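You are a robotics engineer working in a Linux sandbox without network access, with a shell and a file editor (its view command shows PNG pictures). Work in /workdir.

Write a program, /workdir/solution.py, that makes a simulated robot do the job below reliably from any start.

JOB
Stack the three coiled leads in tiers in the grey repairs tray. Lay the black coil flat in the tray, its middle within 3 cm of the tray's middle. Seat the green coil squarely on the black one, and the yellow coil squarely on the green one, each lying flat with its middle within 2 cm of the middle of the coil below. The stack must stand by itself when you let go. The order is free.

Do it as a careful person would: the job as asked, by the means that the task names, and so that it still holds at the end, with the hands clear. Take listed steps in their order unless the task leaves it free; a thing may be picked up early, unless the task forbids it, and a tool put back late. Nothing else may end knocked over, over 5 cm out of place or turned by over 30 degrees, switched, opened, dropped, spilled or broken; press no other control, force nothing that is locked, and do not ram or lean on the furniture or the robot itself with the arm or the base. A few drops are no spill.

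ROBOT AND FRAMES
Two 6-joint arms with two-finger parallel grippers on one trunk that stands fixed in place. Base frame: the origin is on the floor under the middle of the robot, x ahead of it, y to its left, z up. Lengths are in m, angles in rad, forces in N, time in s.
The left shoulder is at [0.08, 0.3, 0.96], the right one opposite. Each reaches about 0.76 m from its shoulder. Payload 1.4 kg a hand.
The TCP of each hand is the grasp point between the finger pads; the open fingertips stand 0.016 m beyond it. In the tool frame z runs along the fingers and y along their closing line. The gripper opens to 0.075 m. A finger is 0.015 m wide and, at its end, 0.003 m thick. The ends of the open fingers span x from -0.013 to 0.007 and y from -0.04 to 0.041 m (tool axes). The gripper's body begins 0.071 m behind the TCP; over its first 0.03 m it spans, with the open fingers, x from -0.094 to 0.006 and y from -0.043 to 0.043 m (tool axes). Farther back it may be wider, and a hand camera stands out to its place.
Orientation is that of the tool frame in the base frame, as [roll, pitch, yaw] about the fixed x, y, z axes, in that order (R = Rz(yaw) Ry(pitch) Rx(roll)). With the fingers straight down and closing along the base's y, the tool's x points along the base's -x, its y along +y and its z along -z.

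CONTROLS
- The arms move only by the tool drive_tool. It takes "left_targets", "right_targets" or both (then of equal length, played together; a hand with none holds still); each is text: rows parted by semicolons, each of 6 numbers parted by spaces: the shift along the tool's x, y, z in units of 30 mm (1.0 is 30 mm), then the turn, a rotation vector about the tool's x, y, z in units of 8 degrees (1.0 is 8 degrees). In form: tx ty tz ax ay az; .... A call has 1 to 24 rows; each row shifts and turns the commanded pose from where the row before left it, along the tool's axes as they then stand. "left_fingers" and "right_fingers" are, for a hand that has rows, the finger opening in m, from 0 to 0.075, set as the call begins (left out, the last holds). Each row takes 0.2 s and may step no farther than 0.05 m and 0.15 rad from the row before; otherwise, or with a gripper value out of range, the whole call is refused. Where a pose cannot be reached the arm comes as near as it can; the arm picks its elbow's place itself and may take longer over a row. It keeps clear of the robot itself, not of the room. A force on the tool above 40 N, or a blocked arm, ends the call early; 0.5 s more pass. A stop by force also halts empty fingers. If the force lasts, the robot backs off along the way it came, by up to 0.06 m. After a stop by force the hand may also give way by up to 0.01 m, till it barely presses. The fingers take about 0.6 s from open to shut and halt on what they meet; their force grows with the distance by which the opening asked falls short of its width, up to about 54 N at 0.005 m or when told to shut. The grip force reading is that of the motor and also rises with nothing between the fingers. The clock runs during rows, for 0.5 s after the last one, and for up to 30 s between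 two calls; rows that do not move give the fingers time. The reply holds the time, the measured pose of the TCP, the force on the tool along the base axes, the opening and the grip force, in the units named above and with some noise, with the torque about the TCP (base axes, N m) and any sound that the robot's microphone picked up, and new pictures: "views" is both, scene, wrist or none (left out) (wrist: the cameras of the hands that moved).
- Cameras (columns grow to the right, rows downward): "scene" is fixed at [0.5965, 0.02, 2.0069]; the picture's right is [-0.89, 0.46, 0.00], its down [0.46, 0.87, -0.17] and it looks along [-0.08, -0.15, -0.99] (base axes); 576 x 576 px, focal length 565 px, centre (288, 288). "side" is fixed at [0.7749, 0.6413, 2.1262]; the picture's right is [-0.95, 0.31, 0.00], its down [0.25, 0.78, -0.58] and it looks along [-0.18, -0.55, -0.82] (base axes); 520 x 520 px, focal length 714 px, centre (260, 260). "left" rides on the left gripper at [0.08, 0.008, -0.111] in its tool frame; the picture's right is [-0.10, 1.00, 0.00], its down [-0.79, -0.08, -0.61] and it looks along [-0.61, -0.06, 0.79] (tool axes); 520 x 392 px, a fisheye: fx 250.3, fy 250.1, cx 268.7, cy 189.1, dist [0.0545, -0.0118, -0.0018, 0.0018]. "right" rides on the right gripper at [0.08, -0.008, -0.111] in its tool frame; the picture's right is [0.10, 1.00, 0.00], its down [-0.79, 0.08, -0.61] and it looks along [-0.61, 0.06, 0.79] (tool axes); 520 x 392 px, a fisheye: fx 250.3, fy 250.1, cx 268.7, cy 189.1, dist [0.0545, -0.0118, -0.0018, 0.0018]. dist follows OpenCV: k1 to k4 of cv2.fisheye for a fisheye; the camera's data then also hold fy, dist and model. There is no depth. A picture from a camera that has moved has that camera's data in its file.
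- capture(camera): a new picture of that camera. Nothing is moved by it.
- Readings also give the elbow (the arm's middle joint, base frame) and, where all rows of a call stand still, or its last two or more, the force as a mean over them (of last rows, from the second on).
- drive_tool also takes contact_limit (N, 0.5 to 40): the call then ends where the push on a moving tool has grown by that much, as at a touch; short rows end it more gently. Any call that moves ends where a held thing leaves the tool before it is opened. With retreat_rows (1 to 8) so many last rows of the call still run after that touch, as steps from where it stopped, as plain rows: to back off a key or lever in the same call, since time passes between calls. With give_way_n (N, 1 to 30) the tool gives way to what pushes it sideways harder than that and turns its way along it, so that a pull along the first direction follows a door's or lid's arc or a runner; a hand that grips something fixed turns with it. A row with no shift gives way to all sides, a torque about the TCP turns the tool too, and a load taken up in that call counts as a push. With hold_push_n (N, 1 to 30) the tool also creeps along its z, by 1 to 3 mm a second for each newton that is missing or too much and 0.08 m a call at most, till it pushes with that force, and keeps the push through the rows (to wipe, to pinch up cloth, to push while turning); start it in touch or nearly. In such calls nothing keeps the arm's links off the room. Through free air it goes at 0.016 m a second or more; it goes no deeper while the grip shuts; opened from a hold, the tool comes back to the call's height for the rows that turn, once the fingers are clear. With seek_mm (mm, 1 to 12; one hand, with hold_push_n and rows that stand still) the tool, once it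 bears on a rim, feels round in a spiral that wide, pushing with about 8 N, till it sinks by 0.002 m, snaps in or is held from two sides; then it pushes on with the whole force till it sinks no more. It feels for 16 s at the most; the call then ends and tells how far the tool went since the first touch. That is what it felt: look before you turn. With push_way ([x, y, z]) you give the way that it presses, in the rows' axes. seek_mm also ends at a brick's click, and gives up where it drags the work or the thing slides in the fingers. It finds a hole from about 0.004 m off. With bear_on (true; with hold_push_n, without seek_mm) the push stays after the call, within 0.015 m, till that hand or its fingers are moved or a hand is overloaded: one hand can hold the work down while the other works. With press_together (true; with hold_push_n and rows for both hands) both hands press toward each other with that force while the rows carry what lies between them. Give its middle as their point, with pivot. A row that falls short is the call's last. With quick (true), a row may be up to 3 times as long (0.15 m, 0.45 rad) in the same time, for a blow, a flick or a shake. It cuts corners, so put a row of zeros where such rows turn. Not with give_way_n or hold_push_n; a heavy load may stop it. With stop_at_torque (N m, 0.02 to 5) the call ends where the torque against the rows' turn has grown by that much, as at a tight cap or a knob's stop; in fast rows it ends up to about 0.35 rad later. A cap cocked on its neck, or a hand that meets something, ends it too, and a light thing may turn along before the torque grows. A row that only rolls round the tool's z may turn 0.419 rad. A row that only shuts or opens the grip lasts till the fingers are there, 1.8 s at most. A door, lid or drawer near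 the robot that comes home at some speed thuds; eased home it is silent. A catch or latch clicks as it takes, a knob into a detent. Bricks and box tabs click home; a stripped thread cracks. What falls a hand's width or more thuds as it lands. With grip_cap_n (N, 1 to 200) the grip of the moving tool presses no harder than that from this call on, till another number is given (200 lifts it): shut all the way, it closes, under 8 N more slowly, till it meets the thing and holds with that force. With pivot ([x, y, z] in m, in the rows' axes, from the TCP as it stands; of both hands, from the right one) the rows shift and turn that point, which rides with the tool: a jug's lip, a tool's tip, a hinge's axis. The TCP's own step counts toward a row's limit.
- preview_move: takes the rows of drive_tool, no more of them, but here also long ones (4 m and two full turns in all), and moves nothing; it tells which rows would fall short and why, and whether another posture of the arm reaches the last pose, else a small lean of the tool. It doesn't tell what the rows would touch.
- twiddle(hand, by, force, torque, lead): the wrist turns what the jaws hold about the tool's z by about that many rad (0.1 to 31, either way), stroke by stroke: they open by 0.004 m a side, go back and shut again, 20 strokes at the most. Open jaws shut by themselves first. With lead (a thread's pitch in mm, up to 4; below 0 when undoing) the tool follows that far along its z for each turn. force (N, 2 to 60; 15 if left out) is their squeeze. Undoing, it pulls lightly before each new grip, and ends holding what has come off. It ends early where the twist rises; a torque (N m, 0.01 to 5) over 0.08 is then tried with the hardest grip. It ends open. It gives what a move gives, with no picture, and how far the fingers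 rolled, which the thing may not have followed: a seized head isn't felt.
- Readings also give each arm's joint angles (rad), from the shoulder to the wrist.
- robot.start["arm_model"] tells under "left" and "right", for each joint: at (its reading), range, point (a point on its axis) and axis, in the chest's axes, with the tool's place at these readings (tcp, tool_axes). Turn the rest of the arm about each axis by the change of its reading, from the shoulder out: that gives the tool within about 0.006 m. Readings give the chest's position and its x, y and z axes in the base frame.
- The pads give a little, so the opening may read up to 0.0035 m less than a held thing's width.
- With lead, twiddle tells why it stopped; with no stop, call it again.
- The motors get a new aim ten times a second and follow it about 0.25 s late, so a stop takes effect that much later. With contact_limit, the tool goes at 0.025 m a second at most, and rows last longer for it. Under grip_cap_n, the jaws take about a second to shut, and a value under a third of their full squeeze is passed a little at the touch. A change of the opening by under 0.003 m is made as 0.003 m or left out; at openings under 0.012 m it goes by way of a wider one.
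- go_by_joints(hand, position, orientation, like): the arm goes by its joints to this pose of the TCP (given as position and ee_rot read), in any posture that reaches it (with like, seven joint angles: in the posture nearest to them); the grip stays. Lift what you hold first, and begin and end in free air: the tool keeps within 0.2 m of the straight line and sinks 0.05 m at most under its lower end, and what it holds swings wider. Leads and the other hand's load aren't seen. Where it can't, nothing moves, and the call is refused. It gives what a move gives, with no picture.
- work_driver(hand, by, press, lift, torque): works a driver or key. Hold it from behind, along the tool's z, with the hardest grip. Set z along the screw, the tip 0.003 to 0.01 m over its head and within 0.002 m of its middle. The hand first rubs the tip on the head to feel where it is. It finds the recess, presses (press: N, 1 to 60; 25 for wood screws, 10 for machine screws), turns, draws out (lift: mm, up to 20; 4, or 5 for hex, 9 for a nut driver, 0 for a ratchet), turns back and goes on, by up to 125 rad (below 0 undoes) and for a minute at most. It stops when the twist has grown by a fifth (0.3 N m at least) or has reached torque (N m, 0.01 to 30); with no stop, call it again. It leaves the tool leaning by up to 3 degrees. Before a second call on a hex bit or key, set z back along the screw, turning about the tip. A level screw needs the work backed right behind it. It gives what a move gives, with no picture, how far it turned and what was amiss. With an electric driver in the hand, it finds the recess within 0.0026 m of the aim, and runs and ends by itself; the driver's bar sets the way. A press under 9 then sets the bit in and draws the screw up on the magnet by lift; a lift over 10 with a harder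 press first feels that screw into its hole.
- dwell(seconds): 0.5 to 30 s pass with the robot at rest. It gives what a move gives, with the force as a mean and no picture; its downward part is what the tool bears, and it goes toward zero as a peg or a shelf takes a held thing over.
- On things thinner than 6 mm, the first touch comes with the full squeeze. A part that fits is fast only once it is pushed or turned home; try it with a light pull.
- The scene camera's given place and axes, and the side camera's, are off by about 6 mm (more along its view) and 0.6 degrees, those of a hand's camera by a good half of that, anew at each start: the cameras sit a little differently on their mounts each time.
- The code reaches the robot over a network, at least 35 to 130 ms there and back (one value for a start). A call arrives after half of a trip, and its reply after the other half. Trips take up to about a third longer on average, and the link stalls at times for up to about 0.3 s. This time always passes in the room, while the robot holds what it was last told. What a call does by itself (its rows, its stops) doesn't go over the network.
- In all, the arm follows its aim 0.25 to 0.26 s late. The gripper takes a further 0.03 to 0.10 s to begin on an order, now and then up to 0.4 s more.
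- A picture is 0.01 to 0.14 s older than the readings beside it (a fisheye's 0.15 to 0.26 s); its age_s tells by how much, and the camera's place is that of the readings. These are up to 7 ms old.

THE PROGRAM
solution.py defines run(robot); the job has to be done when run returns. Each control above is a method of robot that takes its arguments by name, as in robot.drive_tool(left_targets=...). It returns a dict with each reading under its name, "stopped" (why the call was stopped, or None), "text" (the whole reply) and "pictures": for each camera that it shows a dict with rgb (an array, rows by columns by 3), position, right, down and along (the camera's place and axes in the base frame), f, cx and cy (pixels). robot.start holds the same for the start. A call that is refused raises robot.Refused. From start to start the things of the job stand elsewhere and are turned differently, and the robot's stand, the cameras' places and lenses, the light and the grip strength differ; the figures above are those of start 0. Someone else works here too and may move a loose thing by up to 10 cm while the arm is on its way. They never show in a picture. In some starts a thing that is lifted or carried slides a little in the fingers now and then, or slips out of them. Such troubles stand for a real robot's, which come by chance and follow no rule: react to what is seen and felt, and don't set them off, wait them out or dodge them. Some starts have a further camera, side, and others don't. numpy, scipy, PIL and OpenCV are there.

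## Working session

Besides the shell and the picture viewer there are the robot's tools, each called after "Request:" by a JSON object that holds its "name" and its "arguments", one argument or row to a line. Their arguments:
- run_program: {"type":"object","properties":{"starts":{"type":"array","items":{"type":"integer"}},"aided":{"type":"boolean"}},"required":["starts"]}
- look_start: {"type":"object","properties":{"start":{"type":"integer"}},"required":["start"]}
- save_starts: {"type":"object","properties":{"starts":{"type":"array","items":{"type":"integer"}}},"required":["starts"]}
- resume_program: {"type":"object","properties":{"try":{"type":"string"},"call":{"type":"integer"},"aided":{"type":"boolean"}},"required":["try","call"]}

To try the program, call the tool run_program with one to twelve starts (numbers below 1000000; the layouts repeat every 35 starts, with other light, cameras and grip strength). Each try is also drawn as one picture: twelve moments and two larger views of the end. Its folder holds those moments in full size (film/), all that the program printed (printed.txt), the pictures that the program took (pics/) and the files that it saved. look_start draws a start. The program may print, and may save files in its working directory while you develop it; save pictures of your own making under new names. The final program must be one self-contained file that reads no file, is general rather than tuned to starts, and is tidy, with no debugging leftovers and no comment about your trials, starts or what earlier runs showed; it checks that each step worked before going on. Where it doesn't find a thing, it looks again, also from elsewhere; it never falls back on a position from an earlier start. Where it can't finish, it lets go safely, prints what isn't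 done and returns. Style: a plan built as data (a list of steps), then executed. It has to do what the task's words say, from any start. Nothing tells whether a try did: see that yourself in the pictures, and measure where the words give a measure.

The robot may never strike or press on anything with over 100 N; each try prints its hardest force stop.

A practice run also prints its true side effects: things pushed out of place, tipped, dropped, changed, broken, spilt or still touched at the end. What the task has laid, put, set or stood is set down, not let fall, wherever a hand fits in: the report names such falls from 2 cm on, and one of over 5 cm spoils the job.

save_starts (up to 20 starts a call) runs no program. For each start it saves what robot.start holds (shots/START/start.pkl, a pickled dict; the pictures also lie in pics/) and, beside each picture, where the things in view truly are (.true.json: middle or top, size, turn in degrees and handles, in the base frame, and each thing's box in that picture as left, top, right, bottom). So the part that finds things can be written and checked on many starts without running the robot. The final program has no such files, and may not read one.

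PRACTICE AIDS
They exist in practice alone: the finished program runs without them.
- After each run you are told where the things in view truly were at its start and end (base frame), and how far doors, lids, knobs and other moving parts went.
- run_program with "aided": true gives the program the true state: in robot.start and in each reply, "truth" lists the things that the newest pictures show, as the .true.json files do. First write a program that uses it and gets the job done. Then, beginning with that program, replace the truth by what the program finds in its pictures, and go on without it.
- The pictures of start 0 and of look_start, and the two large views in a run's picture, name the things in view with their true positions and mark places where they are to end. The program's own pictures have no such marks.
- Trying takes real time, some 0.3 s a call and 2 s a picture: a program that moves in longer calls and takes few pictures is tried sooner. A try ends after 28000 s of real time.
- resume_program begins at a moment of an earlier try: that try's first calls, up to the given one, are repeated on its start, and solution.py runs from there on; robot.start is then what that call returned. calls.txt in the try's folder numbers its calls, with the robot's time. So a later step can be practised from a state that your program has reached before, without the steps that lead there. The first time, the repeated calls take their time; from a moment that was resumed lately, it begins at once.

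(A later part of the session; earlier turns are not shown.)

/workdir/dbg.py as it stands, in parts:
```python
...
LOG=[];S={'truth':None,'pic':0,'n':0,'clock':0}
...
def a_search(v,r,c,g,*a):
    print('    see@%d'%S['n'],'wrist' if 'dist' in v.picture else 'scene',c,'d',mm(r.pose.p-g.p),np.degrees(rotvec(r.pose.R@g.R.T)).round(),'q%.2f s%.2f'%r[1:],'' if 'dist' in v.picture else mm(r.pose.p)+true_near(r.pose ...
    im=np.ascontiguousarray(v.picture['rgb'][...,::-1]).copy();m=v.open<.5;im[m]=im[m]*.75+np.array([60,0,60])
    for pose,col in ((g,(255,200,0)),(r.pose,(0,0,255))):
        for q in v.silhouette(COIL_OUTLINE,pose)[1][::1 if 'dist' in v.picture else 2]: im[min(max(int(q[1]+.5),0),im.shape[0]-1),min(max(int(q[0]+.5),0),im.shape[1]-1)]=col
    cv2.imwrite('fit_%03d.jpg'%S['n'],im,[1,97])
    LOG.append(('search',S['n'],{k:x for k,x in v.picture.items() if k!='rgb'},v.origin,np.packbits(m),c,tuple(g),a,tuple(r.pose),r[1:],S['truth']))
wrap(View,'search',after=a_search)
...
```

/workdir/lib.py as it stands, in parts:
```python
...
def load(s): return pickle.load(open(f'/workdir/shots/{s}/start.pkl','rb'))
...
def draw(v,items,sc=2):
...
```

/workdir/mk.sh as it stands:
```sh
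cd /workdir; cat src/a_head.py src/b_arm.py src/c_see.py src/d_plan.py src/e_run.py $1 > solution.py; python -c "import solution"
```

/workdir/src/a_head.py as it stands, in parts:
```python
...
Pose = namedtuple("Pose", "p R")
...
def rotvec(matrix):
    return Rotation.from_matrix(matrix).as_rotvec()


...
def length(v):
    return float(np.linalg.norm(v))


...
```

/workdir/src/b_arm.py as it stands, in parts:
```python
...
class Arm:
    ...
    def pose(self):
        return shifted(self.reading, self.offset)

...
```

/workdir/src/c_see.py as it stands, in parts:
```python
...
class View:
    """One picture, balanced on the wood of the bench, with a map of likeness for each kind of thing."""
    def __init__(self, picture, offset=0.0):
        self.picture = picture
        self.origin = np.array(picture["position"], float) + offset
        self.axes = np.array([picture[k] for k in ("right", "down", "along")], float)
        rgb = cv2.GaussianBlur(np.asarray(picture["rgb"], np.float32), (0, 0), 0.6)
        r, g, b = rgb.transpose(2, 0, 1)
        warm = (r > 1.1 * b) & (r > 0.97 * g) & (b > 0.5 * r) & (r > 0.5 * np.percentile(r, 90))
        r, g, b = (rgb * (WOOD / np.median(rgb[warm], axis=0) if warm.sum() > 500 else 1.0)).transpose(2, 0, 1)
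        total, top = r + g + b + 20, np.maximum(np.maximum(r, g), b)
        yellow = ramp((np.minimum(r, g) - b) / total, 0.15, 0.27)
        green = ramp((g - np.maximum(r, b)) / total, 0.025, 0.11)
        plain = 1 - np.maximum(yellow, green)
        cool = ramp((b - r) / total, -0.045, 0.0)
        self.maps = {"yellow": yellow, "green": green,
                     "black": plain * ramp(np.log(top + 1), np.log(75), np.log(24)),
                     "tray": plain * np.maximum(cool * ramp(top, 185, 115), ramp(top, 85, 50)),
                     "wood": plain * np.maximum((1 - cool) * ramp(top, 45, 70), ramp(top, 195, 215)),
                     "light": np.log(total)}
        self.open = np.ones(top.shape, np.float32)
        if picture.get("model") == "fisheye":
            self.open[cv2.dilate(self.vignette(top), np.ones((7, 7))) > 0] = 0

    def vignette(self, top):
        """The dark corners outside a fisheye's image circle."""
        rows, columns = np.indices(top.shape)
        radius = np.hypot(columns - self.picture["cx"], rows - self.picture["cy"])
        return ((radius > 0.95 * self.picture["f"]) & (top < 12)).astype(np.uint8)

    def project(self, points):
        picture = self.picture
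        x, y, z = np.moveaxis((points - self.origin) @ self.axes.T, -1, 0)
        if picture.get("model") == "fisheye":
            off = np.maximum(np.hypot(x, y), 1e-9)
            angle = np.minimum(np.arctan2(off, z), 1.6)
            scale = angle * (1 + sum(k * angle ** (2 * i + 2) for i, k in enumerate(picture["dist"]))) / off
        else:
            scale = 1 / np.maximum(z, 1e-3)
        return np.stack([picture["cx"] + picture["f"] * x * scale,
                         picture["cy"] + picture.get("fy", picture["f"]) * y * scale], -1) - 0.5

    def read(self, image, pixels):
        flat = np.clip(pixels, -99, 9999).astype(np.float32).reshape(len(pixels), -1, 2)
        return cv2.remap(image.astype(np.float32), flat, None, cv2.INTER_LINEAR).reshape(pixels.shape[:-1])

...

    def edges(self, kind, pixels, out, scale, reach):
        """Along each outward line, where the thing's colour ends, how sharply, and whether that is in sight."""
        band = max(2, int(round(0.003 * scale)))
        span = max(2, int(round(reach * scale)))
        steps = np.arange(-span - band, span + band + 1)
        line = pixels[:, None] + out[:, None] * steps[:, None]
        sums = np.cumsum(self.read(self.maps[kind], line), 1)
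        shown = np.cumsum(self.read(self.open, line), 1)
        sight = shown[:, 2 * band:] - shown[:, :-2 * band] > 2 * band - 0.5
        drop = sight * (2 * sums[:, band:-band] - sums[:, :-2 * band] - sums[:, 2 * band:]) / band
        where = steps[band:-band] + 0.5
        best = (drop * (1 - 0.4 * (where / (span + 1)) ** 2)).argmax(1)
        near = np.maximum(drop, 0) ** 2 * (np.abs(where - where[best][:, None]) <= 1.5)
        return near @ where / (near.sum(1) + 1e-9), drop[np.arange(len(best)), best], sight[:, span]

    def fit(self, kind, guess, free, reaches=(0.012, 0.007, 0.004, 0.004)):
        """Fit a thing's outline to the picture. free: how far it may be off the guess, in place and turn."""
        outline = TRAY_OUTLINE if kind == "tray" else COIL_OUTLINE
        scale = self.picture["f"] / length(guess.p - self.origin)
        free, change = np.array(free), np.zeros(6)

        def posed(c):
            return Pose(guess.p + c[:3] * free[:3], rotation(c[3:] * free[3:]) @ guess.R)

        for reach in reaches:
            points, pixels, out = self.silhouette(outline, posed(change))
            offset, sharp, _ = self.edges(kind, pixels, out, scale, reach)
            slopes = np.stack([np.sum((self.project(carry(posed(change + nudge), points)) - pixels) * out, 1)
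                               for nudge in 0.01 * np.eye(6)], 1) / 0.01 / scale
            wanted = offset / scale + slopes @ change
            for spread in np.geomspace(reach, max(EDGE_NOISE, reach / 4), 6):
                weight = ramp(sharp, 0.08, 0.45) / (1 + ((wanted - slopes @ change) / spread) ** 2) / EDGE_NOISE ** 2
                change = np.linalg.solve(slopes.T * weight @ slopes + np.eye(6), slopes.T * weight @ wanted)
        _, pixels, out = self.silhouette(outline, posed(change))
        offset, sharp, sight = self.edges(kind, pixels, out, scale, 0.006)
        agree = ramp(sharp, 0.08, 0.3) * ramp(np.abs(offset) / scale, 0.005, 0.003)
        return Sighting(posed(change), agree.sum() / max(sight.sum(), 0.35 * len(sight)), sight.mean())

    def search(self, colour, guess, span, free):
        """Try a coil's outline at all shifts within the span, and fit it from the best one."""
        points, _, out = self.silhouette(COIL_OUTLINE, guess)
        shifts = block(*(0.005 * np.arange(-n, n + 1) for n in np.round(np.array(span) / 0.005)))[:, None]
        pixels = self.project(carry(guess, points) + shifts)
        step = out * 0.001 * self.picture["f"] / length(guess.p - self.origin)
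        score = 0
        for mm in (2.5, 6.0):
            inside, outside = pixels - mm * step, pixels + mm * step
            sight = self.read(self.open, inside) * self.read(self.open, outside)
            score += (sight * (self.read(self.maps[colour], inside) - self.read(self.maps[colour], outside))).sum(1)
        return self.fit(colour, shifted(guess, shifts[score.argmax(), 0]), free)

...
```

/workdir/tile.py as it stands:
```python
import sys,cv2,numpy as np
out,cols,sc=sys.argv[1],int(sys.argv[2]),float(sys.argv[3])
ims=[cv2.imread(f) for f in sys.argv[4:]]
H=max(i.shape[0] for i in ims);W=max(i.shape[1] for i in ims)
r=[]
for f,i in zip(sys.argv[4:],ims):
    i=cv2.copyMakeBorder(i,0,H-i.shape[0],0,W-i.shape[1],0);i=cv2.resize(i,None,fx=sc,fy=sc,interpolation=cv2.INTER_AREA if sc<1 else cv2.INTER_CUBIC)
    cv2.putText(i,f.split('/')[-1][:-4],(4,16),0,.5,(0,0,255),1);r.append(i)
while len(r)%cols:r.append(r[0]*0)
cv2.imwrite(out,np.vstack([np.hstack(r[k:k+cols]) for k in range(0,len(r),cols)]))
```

```bash
cd /workdir; for r in 010_start0 010_start5; do grep -v '^$' runs/$r/printed.txt | cut -c1-260; done
```

```text
SURVEY call 3 t6 tray [538 -95] T[533 -100 925] tilt 0 | black [562 148 915] t0 T[558 142 915] tilt 0 | green [496 -316 915] t0 T[491 -320 915] tilt 0 | yellow [779 -347 915] t0 T[772 -352 915] tilt 0
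 TAKE left black angle 29 pitch 47 reach 0.505
    see@6 wrist black d [-2 -18 1] [-2. -3.  0.] q0.85 s0.97 
     go [513 117 968] err [0 0 -1] F [-3.2, 0.2, -2.4] w 0.0402 
    see@8 wrist black d [14 -15 -2] [ 0. -2.  0.] q0.67 s1.00 
     go [513 117 968] err [1 0 0] F [1.1, 1.0, -0.5] w 0.0402 
    see@10 wrist black d [19 -13 -3] [ 2.  1. -0.] q0.67 s0.93 
     go [513 117 968] err [-1 1 0] F [-8.9, 2.9, -2.4] w 0.0402 
     go [513 117 923] err [14 -7 28] F [1.0, -0.5, 6.4] w 0.0402 
   take -> False w 0.0402 err [12 -8 28] read z 947 F [1.0, -0.5, 6.4]
SURVEY call 14 t24 tray [538 -95] T[533 -100 925] tilt 0 | black [561 148 915] t0 T[557 142 915] tilt 0 | green [496 -316 915] t0 T[491 -320 915] tilt 0 | yellow [779 -347 915] t0 T[772 -352 915] tilt 0
 TAKE left black angle -139 pitch 47 reach 0.548
     go [604 190 968] err [0 1 -8] F [5.1, -1.4, 1.0] w 0.0402 
    see@17 wrist black d [-28 29 5] [-5.  1. -0.] q0.99 s0.63 
     go [604 190 968] err [1 0 -2] F [7.7, -0.9, 1.3] w 0.0402 
    see@19 wrist black d [-6 6 7] [-3.  1. -0.] q0.91 s0.97 
     go [604 190 968] err [-1 0 -1] F [5.4, -1.8, 0.3] w 0.0402 
    see@21 wrist black d [0 -1 4] [-3.  1. -0.] q0.92 s0.97 
     go [604 190 923] err [2 0 4] F [-0.3, 0.1, 2.0] w 0.0402 
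   take -> True w 0.019 err [1 0 3] read z 928 F [-4.2, -0.5, 1.4]
 LAY left black tray
     go [520 -39 997] err [-7 2 -11] F [-9.0, 9.4, -6.8] w 0.019 
    see@25 scene black d [6 8 0] [-0.  0.  0.] q0.84 s0.65 [534 -84 976]T[528 -93 973] tilt 4
     go [520 -39 997] err [-2 2 -4] F [2.5, -2.6, 0.1] w 0.019 
    see@27 scene black d [-2 0 0] [-0. -0.  2.] q0.87 s0.65 [532 -92 983]T[527 -100 979] tilt 4
   set_down [538 -95 919] tilt 0 reach 0.607 offset [6 19 -2]
     go [522 -40 942] err [-1 1 -4] F [-5.9, 5.9, -4.2] w 0.019 
     go [522 -40 924] err [3 -5 12] F [5.3, -5.3, 2.7] w 0.019 
     go [525 -44 972] err [4 -3 14] F [-7.0, 7.1, -3.4] w 0.032 
   lay -> True
     go [210 300 1000] err [10 0 2] F [2.2, -0.7, 1.8] w 0.032 
SURVEY call 33 t55 tray [541 -121] T[536 -126 925] tilt 0 | green [497 -316 915] t0 T[491 -320 915] tilt 0 | yellow [779 -347 915] t0 T[772 -352 915] tilt 0 | black [543 -101 919] t0 T[536 -108 919] tilt 0
 TAKE right green angle 68 pitch 42 reach 0.417
    see@36 wrist green d [-4 -1 2] [ 1. -1. -0.] q0.93 s0.97 
     go [549 -351 923] err [-1 0 0] F [4.1, -1.1, 0.4] w 0.0398 
   take -> True w 0.0219 err [1 -1 0] read z 924 F [4.3, -1.4, 1.6]
 LAY right green black
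     go [561 -159 993] err [-7 -2 -12] F [-6.8, -2.9, -4.8] w 0.0219 
    see@40 scene green d [2 5 0] [ 0.  0. -1.] q0.94 s0.70 [537 -98 972]T[531 -105 973] tilt 3
     go [561 -159 993] err [-3 -2 -11] F [6.0, 2.1, -0.3] w 0.0219 
    see@42 scene green d [-1 1 0] [ 0.  0. -2.] q1.00 s0.68 [539 -101 974]T[533 -108 973] tilt 2
   set_down [543 -101 949] tilt 0 reach 0.494 offset [6 8 -1]
     go [561 -159 969] err [-2 -1 -5] F [4.8, 2.0, -1.7] w 0.0219 
     go [561 -159 951] err [1 1 6] F [5.0, 2.4, 2.7] w 0.0219 
     go [562 -157 997] err [5 1 9] F [-0.6, 0.1, -2.3] w 0.0318 
   lay -> True
SURVEY call 48 t80 tray [544 -118] T[539 -123 925] tilt 0 | yellow [779 -347 915] t0 T[772 -352 915] tilt 0 | black [543 -101 919] t0 T[540 -106 919] tilt 0 | green [544 -100 949] t0 T[539 -106 950] tilt 0
 DRAW right yellow pitch 52 roll -30 [-120 9 0] reach 0.695
    see@52 wrist yellow d [-1 3 3] [-1.  0. -0.] q0.92 s0.87 
     go [726 -343 920] err [7 -2 15] F [7.0, -1.3, 1.4] w 0.0 
     go [607 -334 920] err [4 -1 1] F [8.4, -0.7, -0.5] w 0.0 
     go [617 -336 966] err [3 -1 1] F [-0.8, 0.3, -1.3] w 0.0 
   draw -> True
SURVEY call 57 t101 tray [544 -118] T[539 -123 925] tilt 0 | black [543 -101 919] t0 T[540 -106 919] tilt 0 | green [544 -100 949] t0 T[539 -106 950] tilt 0 | yellow [775 -348 915] t0 T[768 -353 915] tilt 0
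 DRAW right yellow pitch 52 roll 0 [-120 9 0] reach 0.691
    see@61 wrist yellow d [3 -1 0] [-2. -0. -0.] q0.91 s0.92 
     go [723 -344 920] err [7 1 15] F [7.2, -0.5, 2.9] w 0.0 
     go [603 -335 920] err [14 -1 19] F [7.3, -1.2, 1.5] w 0.0 
     go [624 -336 984] err [1 2 -1] F [-0.2, -0.8, -2.5] w 0.0 
   draw -> True
SURVEY call 66 t121 tray [544 -118] T[539 -123 925] tilt 0 | black [543 -101 919] t0 T[540 -106 919] tilt 0 | green [544 -100 949] t0 T[539 -106 950] tilt 0 | yellow [672 -335 915] t0 T[667 -339 915] tilt 0
 TAKE right yellow angle 97 pitch 42 reach 0.589
    see@69 wrist yellow d [-1 0 0] [-2.  0. -0.] q0.91 s0.95 
     go [644 -392 923] err [1 -1 -2] F [8.8, -1.8, 0.9] w 0.04 
   take -> True w 0.021 err [0 -1 -2] read z 924 F [7.0, -1.1, 1.2]
 LAY right yellow green
     go [513 -154 1005] err [-7 -1 -11] F [-4.7, -3.9, -4.0] w 0.021 
    see@73 scene yellow d [1 1 0] [0. 0. 1.] q0.78 s0.67 [537 -100 985]T[532 -107 986] tilt 3
     go [513 -154 1005] err [-5 -3 -10] F [5.5, 3.1, -0.8] w 0.0211 
    see@75 scene yellow d [-1 2 0] [0. 0. 2.] q0.79 s0.65 [537 -101 987]T[533 -107 987] tilt 3
     go [513 -154 1005] err [0 -1 -2] F [3.9, 2.6, -1.4] w 0.0211 
    see@77 scene yellow d [0 -1 0] [0. 1. 2.] q0.90 s0.67 [543 -101 996]T[539 -107 997] tilt 1
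   set_down [544 -100 979] tilt 0 reach 0.497 offset [4 7 -3]
     go [513 -154 997] err [-2 0 -1] F [8.1, 5.2, 1.3] w 0.0211 
     go [513 -154 979] err [-1 -1 6] F [3.6, 1.7, 1.8] w 0.0211 
     go [512 -153 1024] err [3 2 12] F [-5.1, -3.3, -3.2] w 0.0322 
   lay -> True
SURVEY call 83 t148 tray [544 -118] T[540 -123 925] tilt 0 | black [543 -101 919] t0 T[540 -105 919] tilt 0 | green [544 -100 949] t0 T[539 -106 950] tilt 0 | yellow [543 -103 979] t0 T[539 -107 980] tilt 0
Done.
END calls 83 clock 148.5
SURVEY call 3 t6 tray [571 -41]  | black [513 270 915] t0 T[511 267 915] tilt 0 | green [502 -342 915] t0 T[503 -342 915] tilt 0 | yellow [799 -288 915] t0 T[797 -287 915] tilt 0
 TAKE left black angle 20 pitch 42 reach 0.434
    see@6 wrist black d [-1 -8 0] [-0.  0. -0.] q0.90 s1.00 
     go [547 316 968] err [0 -1 -2] F [1.6, 0.3, 1.9] w 0.0396 
    see@8 wrist black d [0 -8 -4] [-2. -1. -0.] q0.93 s0.95 
     go [547 316 968] err [0 1 -1] F [2.4, 1.9, 1.3] w 0.0396 
    see@10 wrist black d [0 0 0] [-3. -1. -0.] q0.90 s0.95 
     go [547 316 923] err [0 1 -3] F [0.4, 0.2, 2.2] w 0.0396 
   take -> True w 0.0175 err [1 3 -3] read z 917 F [0.4, 2.0, 3.7]
 LAY left black tray
     go [561 15 991] err [-7 12 -19] F [0.6, 0.7, -0.5] w 0.0166 
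    see@14 scene black d [0 -9 0] [ 0. -0. -1.] q0.86 s0.60 [563 -36 966]T[561 -39 961] tilt 3
     go [561 14 991] err [-6 6 -16] F [-7.1, 6.4, -3.8] w 0.0166 
    see@16 scene black d [-1 -2 0] [ 0.  0. -1.] q0.89 s0.58 [563 -36 968]T[561 -40 963] tilt 3
     go [561 14 991] err [-1 -2 -3] F [-2.4, 0.7, -3.2] w 0.0166 
    see@18 scene black d [-1 0 0] [ 0.  0. -0.] q0.89 s0.60 [568 -42 985]T[567 -47 979] tilt 0
   set_down [571 -41 919] tilt 0 reach 0.599 offset [-2 6 3]
     go [562 14 936] err [8 -9 29] F [2.4, -2.1, 6.4] w 0.0166 
     go [562 14 918] err [11 -13 42] F [-3.3, 3.2, 5.2] w 0.0166 
     go [573 2 985] err [4 -5 16] F [-6.6, 5.1, -1.7] w 0.0317 
   lay -> False
     go [210 300 1000] err [8 -6 2] F [2.6, -0.4, 1.7] w 0.0317 
SURVEY call 24 t39 tray [639 -238] T[639 -237 925] tilt 0 | yellow [806 -290 915] t0 T[804 -289 915] tilt 0 | black [581 -62 943] t28 T[579 -62 943] tilt 29 | green [496 -425 915] t0 T[497 -423 915] tilt 0
 TAKE right black angle -155 pitch 47 reach 0.553
    see@27 wrist black d [2 9 2] [-3. -4.  1.] q0.94 s0.88 
     go [591 -108 1021] err [-3 -3 -17] F [-6.0, -4.6, 0.6] w 0.0401 
    see@29 wrist black d [1 -3 -1] [-2. -3.  0.] q0.90 s0.90 
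     go [591 -108 976] err [-1 -2 -1] F [5.5, 3.5, 3.4] w 0.0401 
   take -> True w 0.0194 err [0 -3 -3] read z 975 F [4.3, 4.2, 2.4]
 LAY right black tray
     go [630 -293 989] err [-10 -3 -30] F [5.6, -0.4, -1.3] w 0.0194 
    see@33 scene black d [-4 6 0] [1. 0. 3.] q0.93 s0.70 [623 -236 953]T[621 -237 953] tilt 6
     go [630 -293 989] err [-6 0 -18] F [2.1, 0.1, -3.3] w 0.0194 
    see@35 scene black d [0 1 0] [1. 0. 5.] q0.95 s0.72 [631 -237 967]T[629 -239 966] tilt 4
     go [630 -293 989] err [-4 0 -12] F [-1.4, 0.6, -4.6] w 0.0194 
    see@37 scene black d [0 0 0] [1. 0. 5.] q0.97 s0.70 [634 -239 972]T[632 -240 972] tilt 3
   set_down [638 -238 919] tilt 0 reach 0.565 offset [-4 -2 -3]
     go [630 -293 935] err [-4 0 -5] F [4.7, 0.4, -1.0] w 0.0194 
     go [630 -293 917] err [-1 1 8] F [2.0, 0.3, 3.9] w 0.0194 
     go [635 -292 967] err [4 0 8] F [0.4, -0.6, -2.3] w 0.0324 
   lay -> True
SURVEY call 43 t70 tray [640 -240] T[639 -238 925] tilt 0 | yellow [806 -290 915] t0 T[805 -289 915] tilt 0 | green [496 -425 915] t0 T[497 -424 915] tilt 0 | black [637 -238 919] t0 T[635 -239 919] tilt 0
 TAKE right green angle 11 pitch 47 reach 0.436
    see@46 wrist green d [-2 -6 0] [-3. -2. -0.] q0.96 s0.88 
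     go [537 -463 968] err [1 2 3] F [-4.0, 4.1, -1.8] w 0.0403 
    see@48 wrist green d [0 0 -3] [-3. -2. -0.] q0.91 s1.00 
     go [537 -463 923] err [1 1 -1] F [5.5, -4.3, 0.1] w 0.0403 
   take -> True w 0.0211 err [1 2 -1] read z 926 F [4.6, -3.3, -0.4]
 LAY right green black
     go [608 -284 992] err [-8 1 -11] F [-5.8, -2.8, -4.1] w 0.0211 
    see@52 scene green d [-2 -6 0] [0. 0. 1.] q0.97 s0.65 [626 -242 972]T[625 -245 966] tilt 7
     go [608 -284 992] err [-6 -1 -10] F [-7.5, -3.2, -4.0] w 0.0211 
    see@54 scene green d [1 1 0] [-0. -0.  1.] q0.98 s0.67 [631 -238 973]T[629 -243 968] tilt 7
     go [608 -284 992] err [-1 -1 -5] F [3.7, 0.4, -1.3] w 0.0211 
    see@56 scene green d [0 0 0] [ 0. -0.  1.] q0.96 s0.68 [636 -239 980]T[634 -243 972] tilt 6
   set_down [637 -238 949] tilt 0 reach 0.563 offset [-3 -1 -4]
     go [608 -284 968] err [2 1 1] F [6.9, 0.4, 0.8] w 0.0211 
     go [608 -284 950] err [5 1 14] F [5.6, 0.3, 3.0] w 0.0211 
     go [615 -283 1003] err [6 0 16] F [-6.9, -1.4, -2.3] w 0.0322 
   lay -> True
     go [210 -300 1000] err [10 3 5] F [2.3, 1.1, 1.2] w 0.0322 
SURVEY call 62 t99 tray [640 -239] T[639 -238 925] tilt 0 | yellow [806 -290 915] t0 T[805 -289 915] tilt 0 | black [637 -238 919] t0 T[635 -239 919] tilt 0 | green [642 -240 949] t0 T[640 -240 950] tilt 1
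No way to yellow
END calls 62 clock 99.0
```

View /workdir/runs/010_start5/film.png

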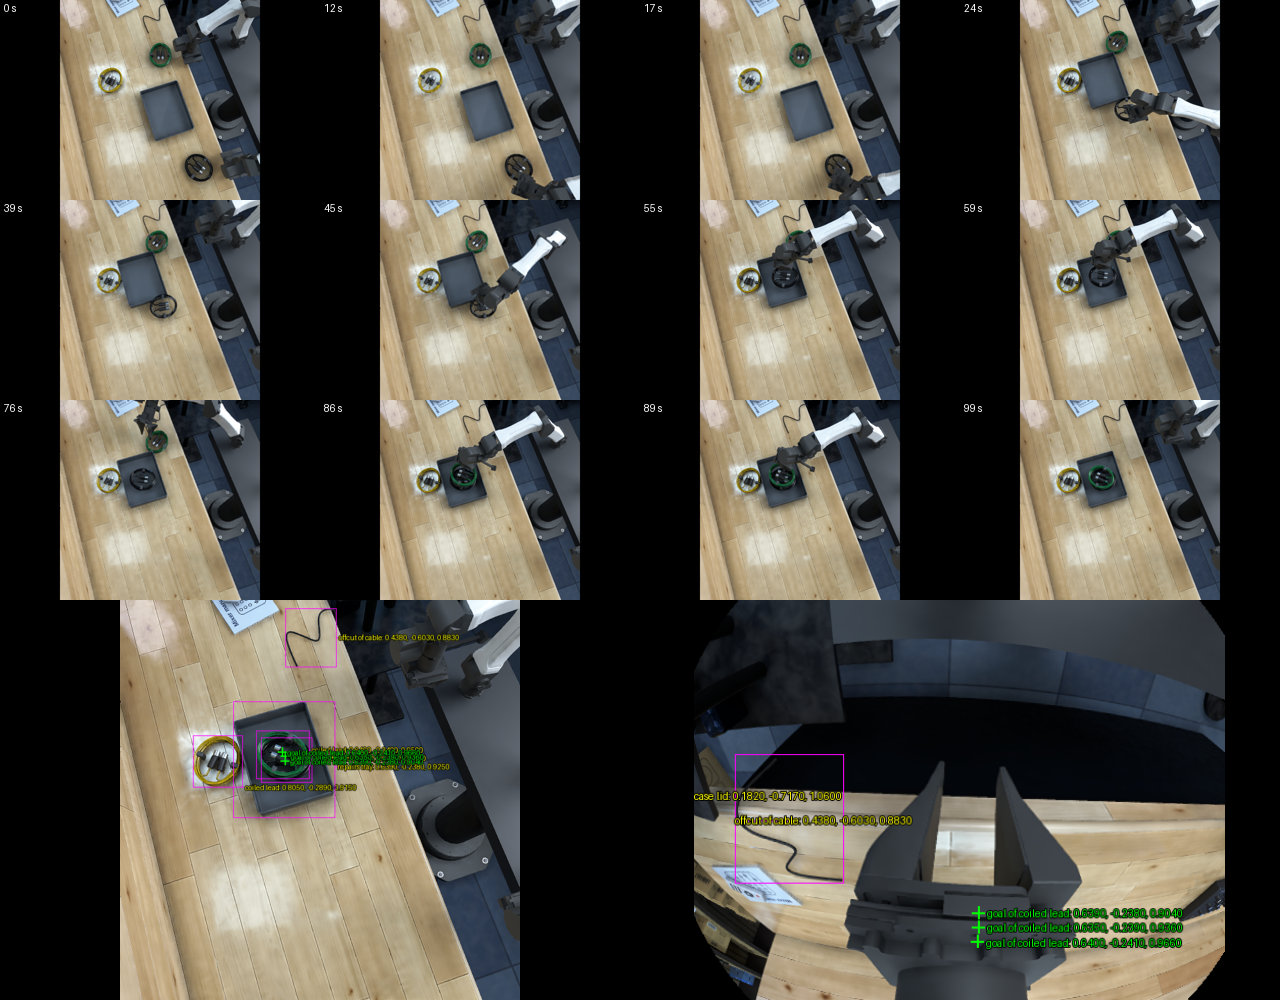

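```bash
cd /workdir; python tile.py v/t.png 4 1 runs/010_start0/fit_0{06,08,10,17,19,21,52,61}.jpg runs/010_start5/fit_0{06,08,10,27}.jpg
```

```text
(no output)
```

View /workdir/v/t.png

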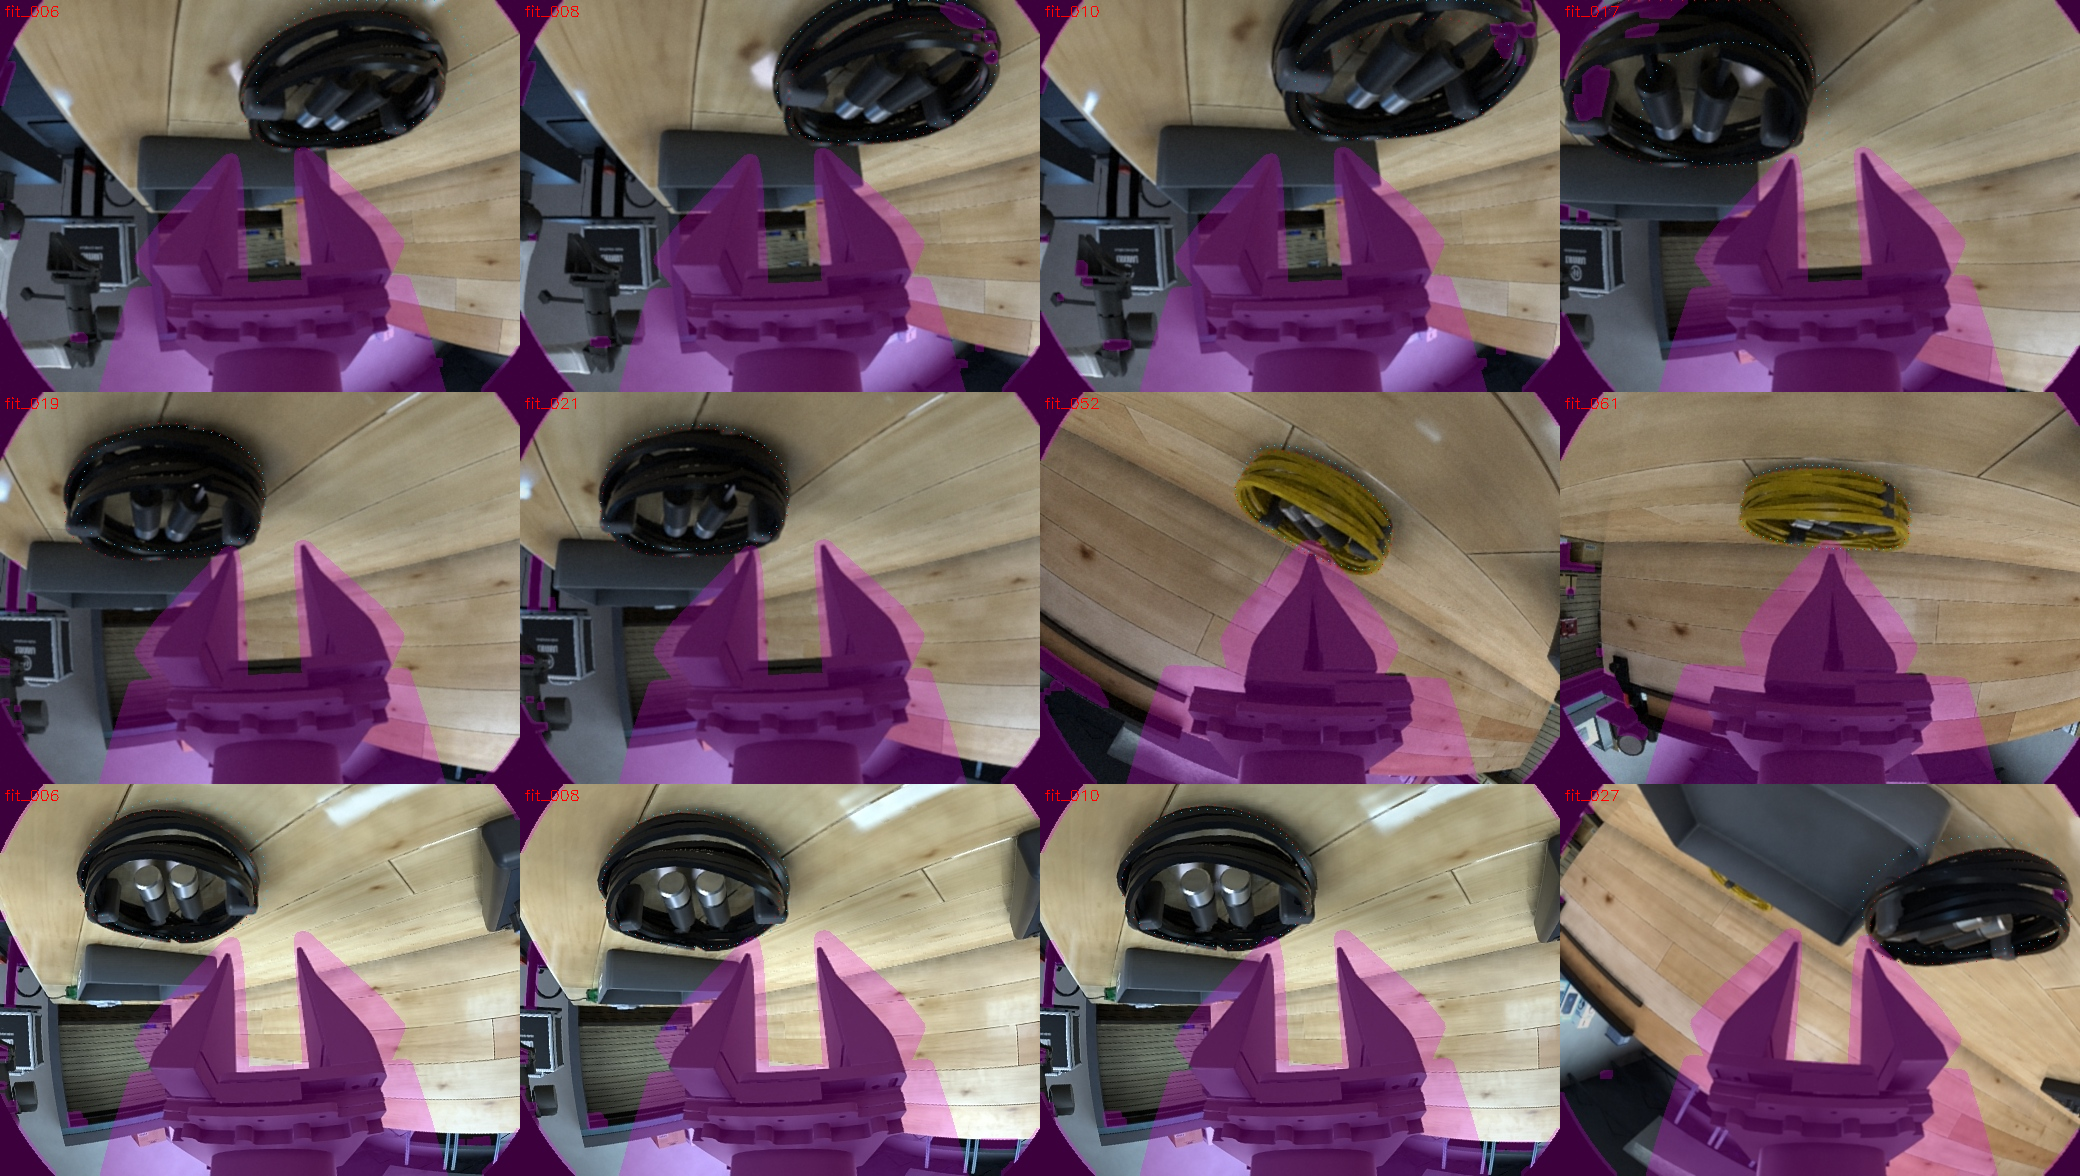

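```bash
cd /workdir; ls runs/010_start0/pics | head -20 | tr '\n' ' '; python - <<'E'
s=open('src/c_see.py').read()
a=s.index("        if picture.get(\"model\") == \"fisheye\":\n            self.open[");b=s.index("    def project(")
s=s[:a]+'''        if picture.get("model") == "fisheye":
            rows, columns = np.indices(top.shape)
            self.open[np.hypot(rows - top.shape[0] / 2, columns - top.shape[1] / 2) > 0.53 * top.shape[1]] = 0

    def solid(self, kind, scale):
        """A thing's map with the narrow gaps between the strands of a coil filled."""
        size = 2 * int(0.004 * scale) + 1
        return cv2.morphologyEx(self.maps[kind], cv2.MORPH_CLOSE, cv2.getStructuringElement(cv2.MORPH_ELLIPSE, (size, size)))

'''+s[b:]
s=s.replace("def edges(self, kind, pixels","def edges(self, image, pixels").replace("np.cumsum(self.read(self.maps[kind], line), 1)","np.cumsum(self.read(image, line), 1)")
s=s.replace("self.edges(kind,","self.edges(image,").replace("        free, change = np.array(free), np.zeros(6)\n","        image, free, change = self.solid(kind, scale), np.array(free), np.zeros(6)\n")
s=s.replace('''        step = out * 0.001 * self.picture["f"] / length(guess.p - self.origin)
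        score = 0
        for mm in (2.5, 6.0):
            inside, outside = pixels - mm * step, pixels + mm * step
            sight = self.read(self.open, inside) * self.read(self.open, outside)
            score += (sight * (self.read(self.maps[colour], inside) - self.read(self.maps[colour], outside))).sum(1)
''','''        scale = self.picture["f"] / length(guess.p - self.origin)
        image, score = self.solid(colour, scale), 0
        for step in (0.0025, 0.006):
            inside, outside = pixels - step * scale * out, pixels + step * scale * out
            sight = self.read(self.open, inside) * self.read(self.open, outside)
            score += (sight * (self.read(image, inside) - self.read(image, outside))).sum(1)
''')
open('src/c_see.py','w').write(s)
E
cat > t7.py <<'E'
exec(open('lib.py').read())
import glob,os
def cases(pattern,want=None):
    for f in sorted(glob.glob(f'runs/{pattern}/log.pkl')):
        d=os.path.dirname(f)
        for e in pickle.load(open(f,'rb')):
            if e[0]!='search': continue
            _,n,pic,origin,m,c,g,a,r,q,tr=e[:11];wrist='dist' in pic
            if want and not want(wrist,c,n,d): continue
            fs=[x for x in glob.glob(f'{d}/pics/{n+1:03d}_*.png')+glob.glob(f'{d}/pics/{n:03d}_*.png') if ('scene' in x)!=wrist and np.allclose(json.load(open(x[:-4]+'.json'))['position'],pic['position'],atol=2e-4)]
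            pic=dict(pic,rgb=cv2.imread(sorted(fs)[0 if wrist else 0])[...,::-1].copy())
            v=View(pic,origin-pic['position']);v.open[np.unpackbits(m)[:v.open.size].reshape(v.open.shape)>0]=0
            yield d,n,v,c,Pose(*g),a,Pose(*r),q,tr
if __name__=='__main__':
    ims=[]
    for d,n,v,c,g,a,r,q,tr in cases(sys.argv[1],lambda w,c,n,d:w and c in sys.argv[2]):
        f=v.search(c,g,*a);print(d,n,'old',((r.p-g.p)*1e3).round(),'%.2f'%q[0],'new',((f.pose.p-g.p)*1e3).round(),np.degrees(rotvec(f.pose.R@g.R.T)).round(),'q%.2f s%.2f'%f[1:])
        im=draw(v,[(c,f.pose,(0,0,255))],1)[:260];ims.append(im);ims.append(cv2.cvtColor((v.solid(c,1900)*255).astype(np.uint8),cv2.COLOR_GRAY2BGR)[:260])
    ims=ims[:24]
    while len(ims)%4: ims.append(ims[0]*0)
    cv2.imwrite('v/t.png',np.vstack([np.hstack(ims[k:k+4]) for k in range(0,len(ims),4)]))
E
python t7.py '010*' black
```

```text
000_left.json 000_left.png 000_right.json 000_right.png 000_scene.json 000_scene.png 000_side.json 000_side.png 004_scene.json 004_scene.png 007_scene.json 007_scene.png 008_left.json 008_left.png 010_left.json 010_left.png 012_left.json 012_left.png 018_scene.json 018_scene.png Traceback (most recent call last):
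  File "/workdir/t7.py", line 16, in <module>
    for d,n,v,c,g,a,r,q,tr in cases(sys.argv[1],lambda w,c,n,d:w and c in sys.argv[2]):
                              ~~~~~^^^^^^^^^^^^^^^^^^^^^^^^^^^^^^^^^^^^^^^^^^^^^^^^^^^
  File "/workdir/t7.py", line 11, in cases
    pic=dict(pic,rgb=cv2.imread(sorted(fs)[0 if wrist else 0])[...,::-1].copy())
                                ~~~~~~~~~~^^^^^^^^^^^^^^^^^^^
IndexError: list index out of range
```

View /workdir/v/t.png

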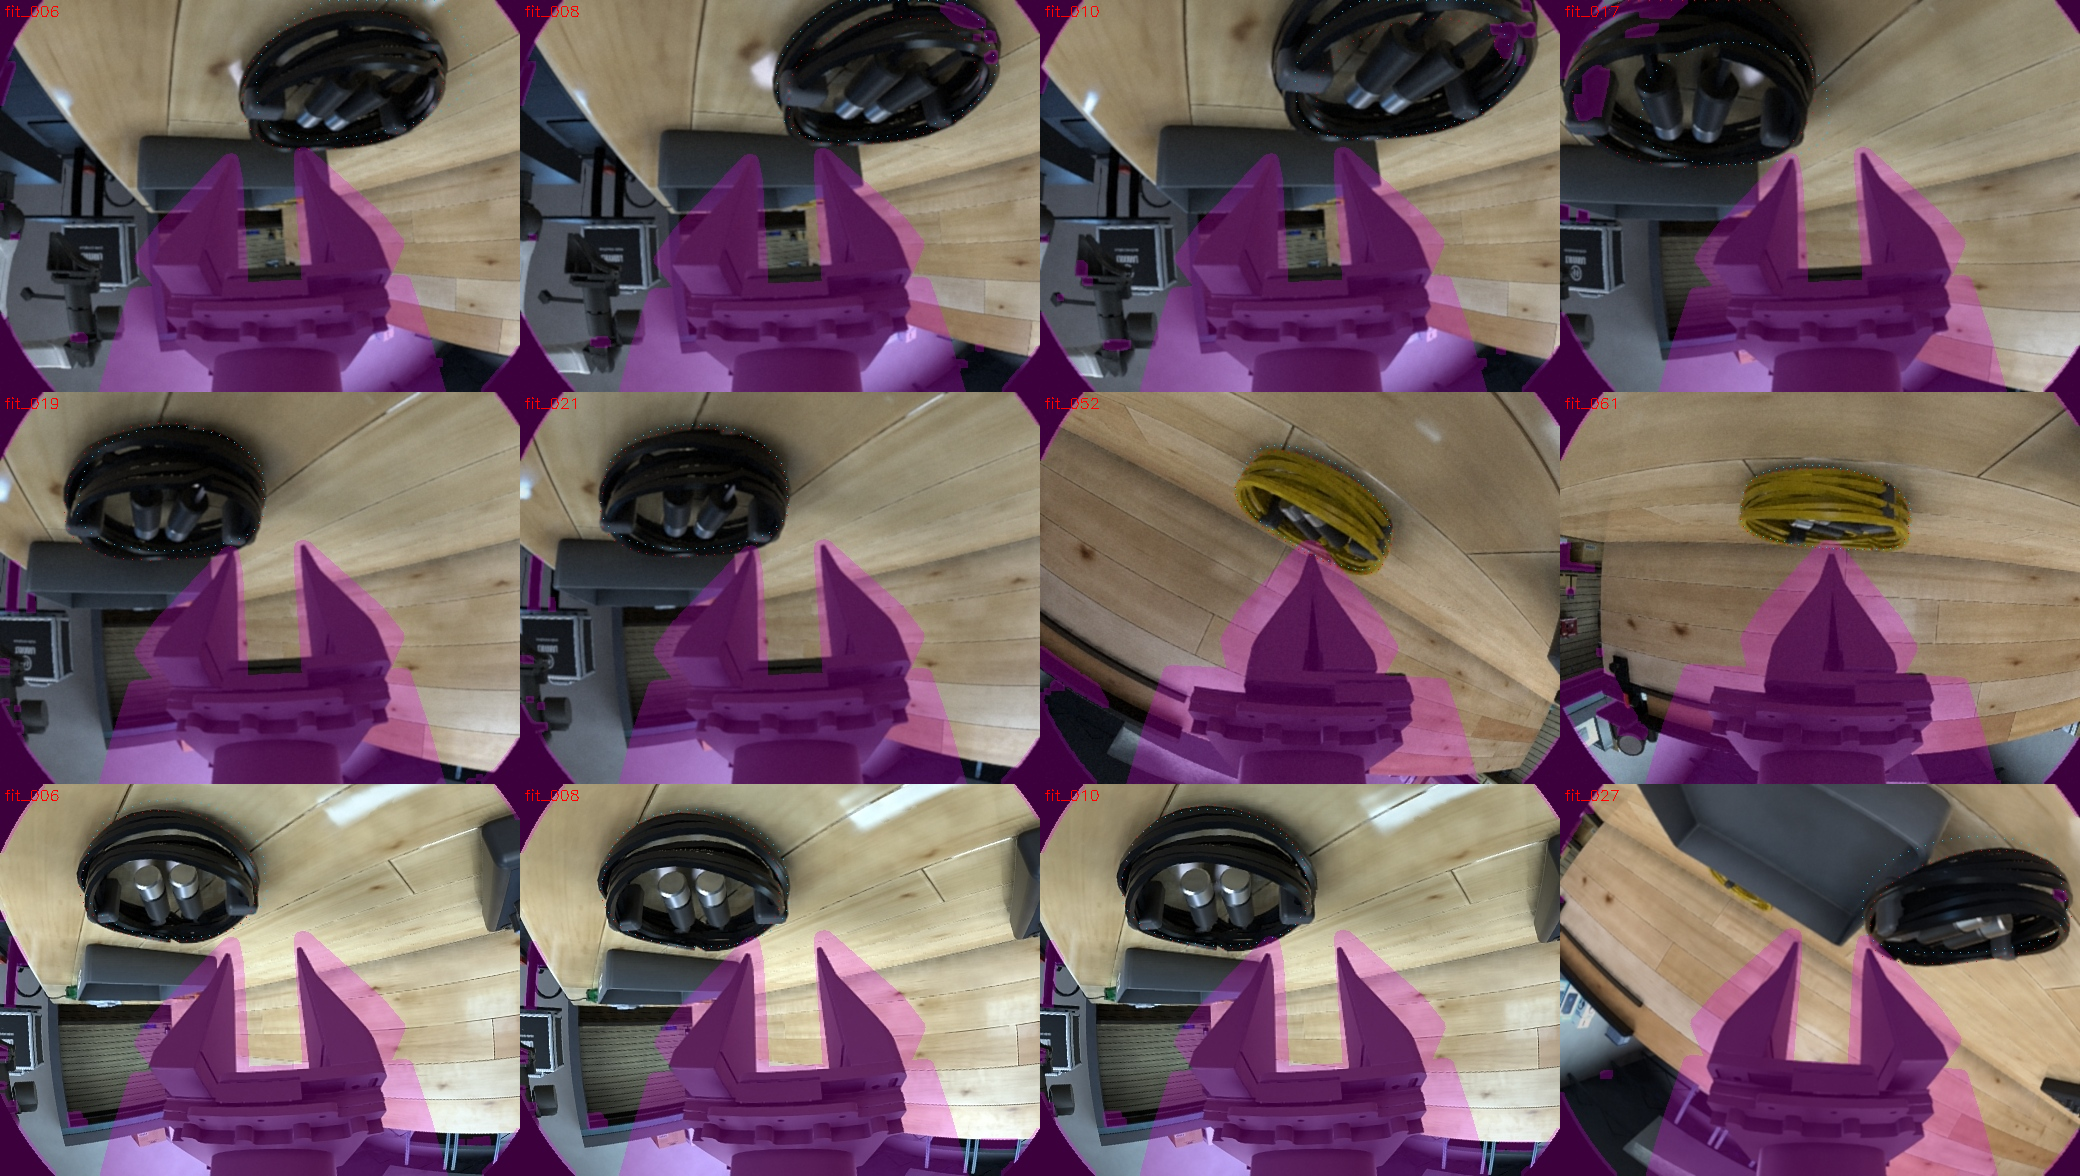

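```bash
cd /workdir; python - <<'E'
s=open('t7.py').read()
a=s.index("            fs=[x for");b=s.index("            v=View(")
s=s[:a]+'''            if 'png' in pic: pic=dict(pic,rgb=cv2.imdecode(pic['png'],1))
            else:
                fs=[x for x in glob.glob(f'{d}/pics/*.png') if np.allclose(json.load(open(x[:-4]+'.json'))['position'],pic['position'],atol=1e-4)]
                pic=dict(pic,rgb=cv2.imread(sorted(fs)[0])[...,::-1].copy())
'''+s[b:]
s=s.replace("v.open[np.unpackbits(m)[:v.open.size].reshape(v.open.shape)>0]=0","m=np.unpackbits(m)[:v.open.size].reshape(v.open.shape)>0;m[:125]&=('010_' not in d);v.open[m]=0")
s=s.replace("[:260]","[:220]")
open('t7.py','w').write(s)
s=open('dbg.py').read()
s=s.replace("{k:x for k,x in v.picture.items() if k!='rgb'}","dict({k:x for k,x in v.picture.items() if k!='rgb'},png=cv2.imencode('.png',np.ascontiguousarray(v.picture['rgb']))[1])")
a=s.index("    im=np.ascontiguousarray");b=s.index("    LOG.append(('search'")
s=s[:a]+"    m=v.open<.5\n"+s[b:]
open('dbg.py','w').write(s)
E
rm v/t.png; python t7.py '010*' black
```

```text
runs/010_start0 6 old [ -2. -18.   1.] 0.85 new [ -3. -15.   3.] [-1. -2.  0.] q0.86 s0.97
runs/010_start0 8 old [ 14. -15.  -2.] 0.67 new [-1.  2.  1.] [-2. -3.  0.] q0.97 s0.75
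runs/010_start0 10 old [ 19. -13.  -3.] 0.67 new [-7.  3.  4.] [ 2. -0. -0.] q0.73 s0.75
runs/010_start0 17 old [-28.  29.   5.] 0.99 new [-30.  33.   6.] [-4. -1.  0.] q0.94 s0.57
runs/010_start0 19 old [-6.  6.  7.] 0.91 new [-6.  6.  7.] [-3.  0. -0.] q0.95 s0.95
runs/010_start0 21 old [ 0. -1.  4.] 0.92 new [ 0. -1.  4.] [-3. -0. -0.] q0.97 s0.95
runs/010_start5 6 old [-1. -8.  0.] 0.90 new [-1. -8.  1.] [-0.  0.  0.] q0.95 s1.00
runs/010_start5 8 old [ 0. -8. -4.] 0.93 new [ 0. -3. -0.] [-1.  1.  0.] q0.94 s0.95
runs/010_start5 10 old [ 0. -0. -0.] 0.90 new [-0.  7.  4.] [-1.  2. -0.] q0.94 s0.95
runs/010_start5 27 old [2. 9. 2.] 0.94 new [2. 8. 2.] [-2. -4.  1.] q0.96 s0.92
runs/010_start5 29 old [ 1. -3. -1.] 0.90 new [-0. -3. -0.] [-3. -3.  0.] q0.93 s0.88
```

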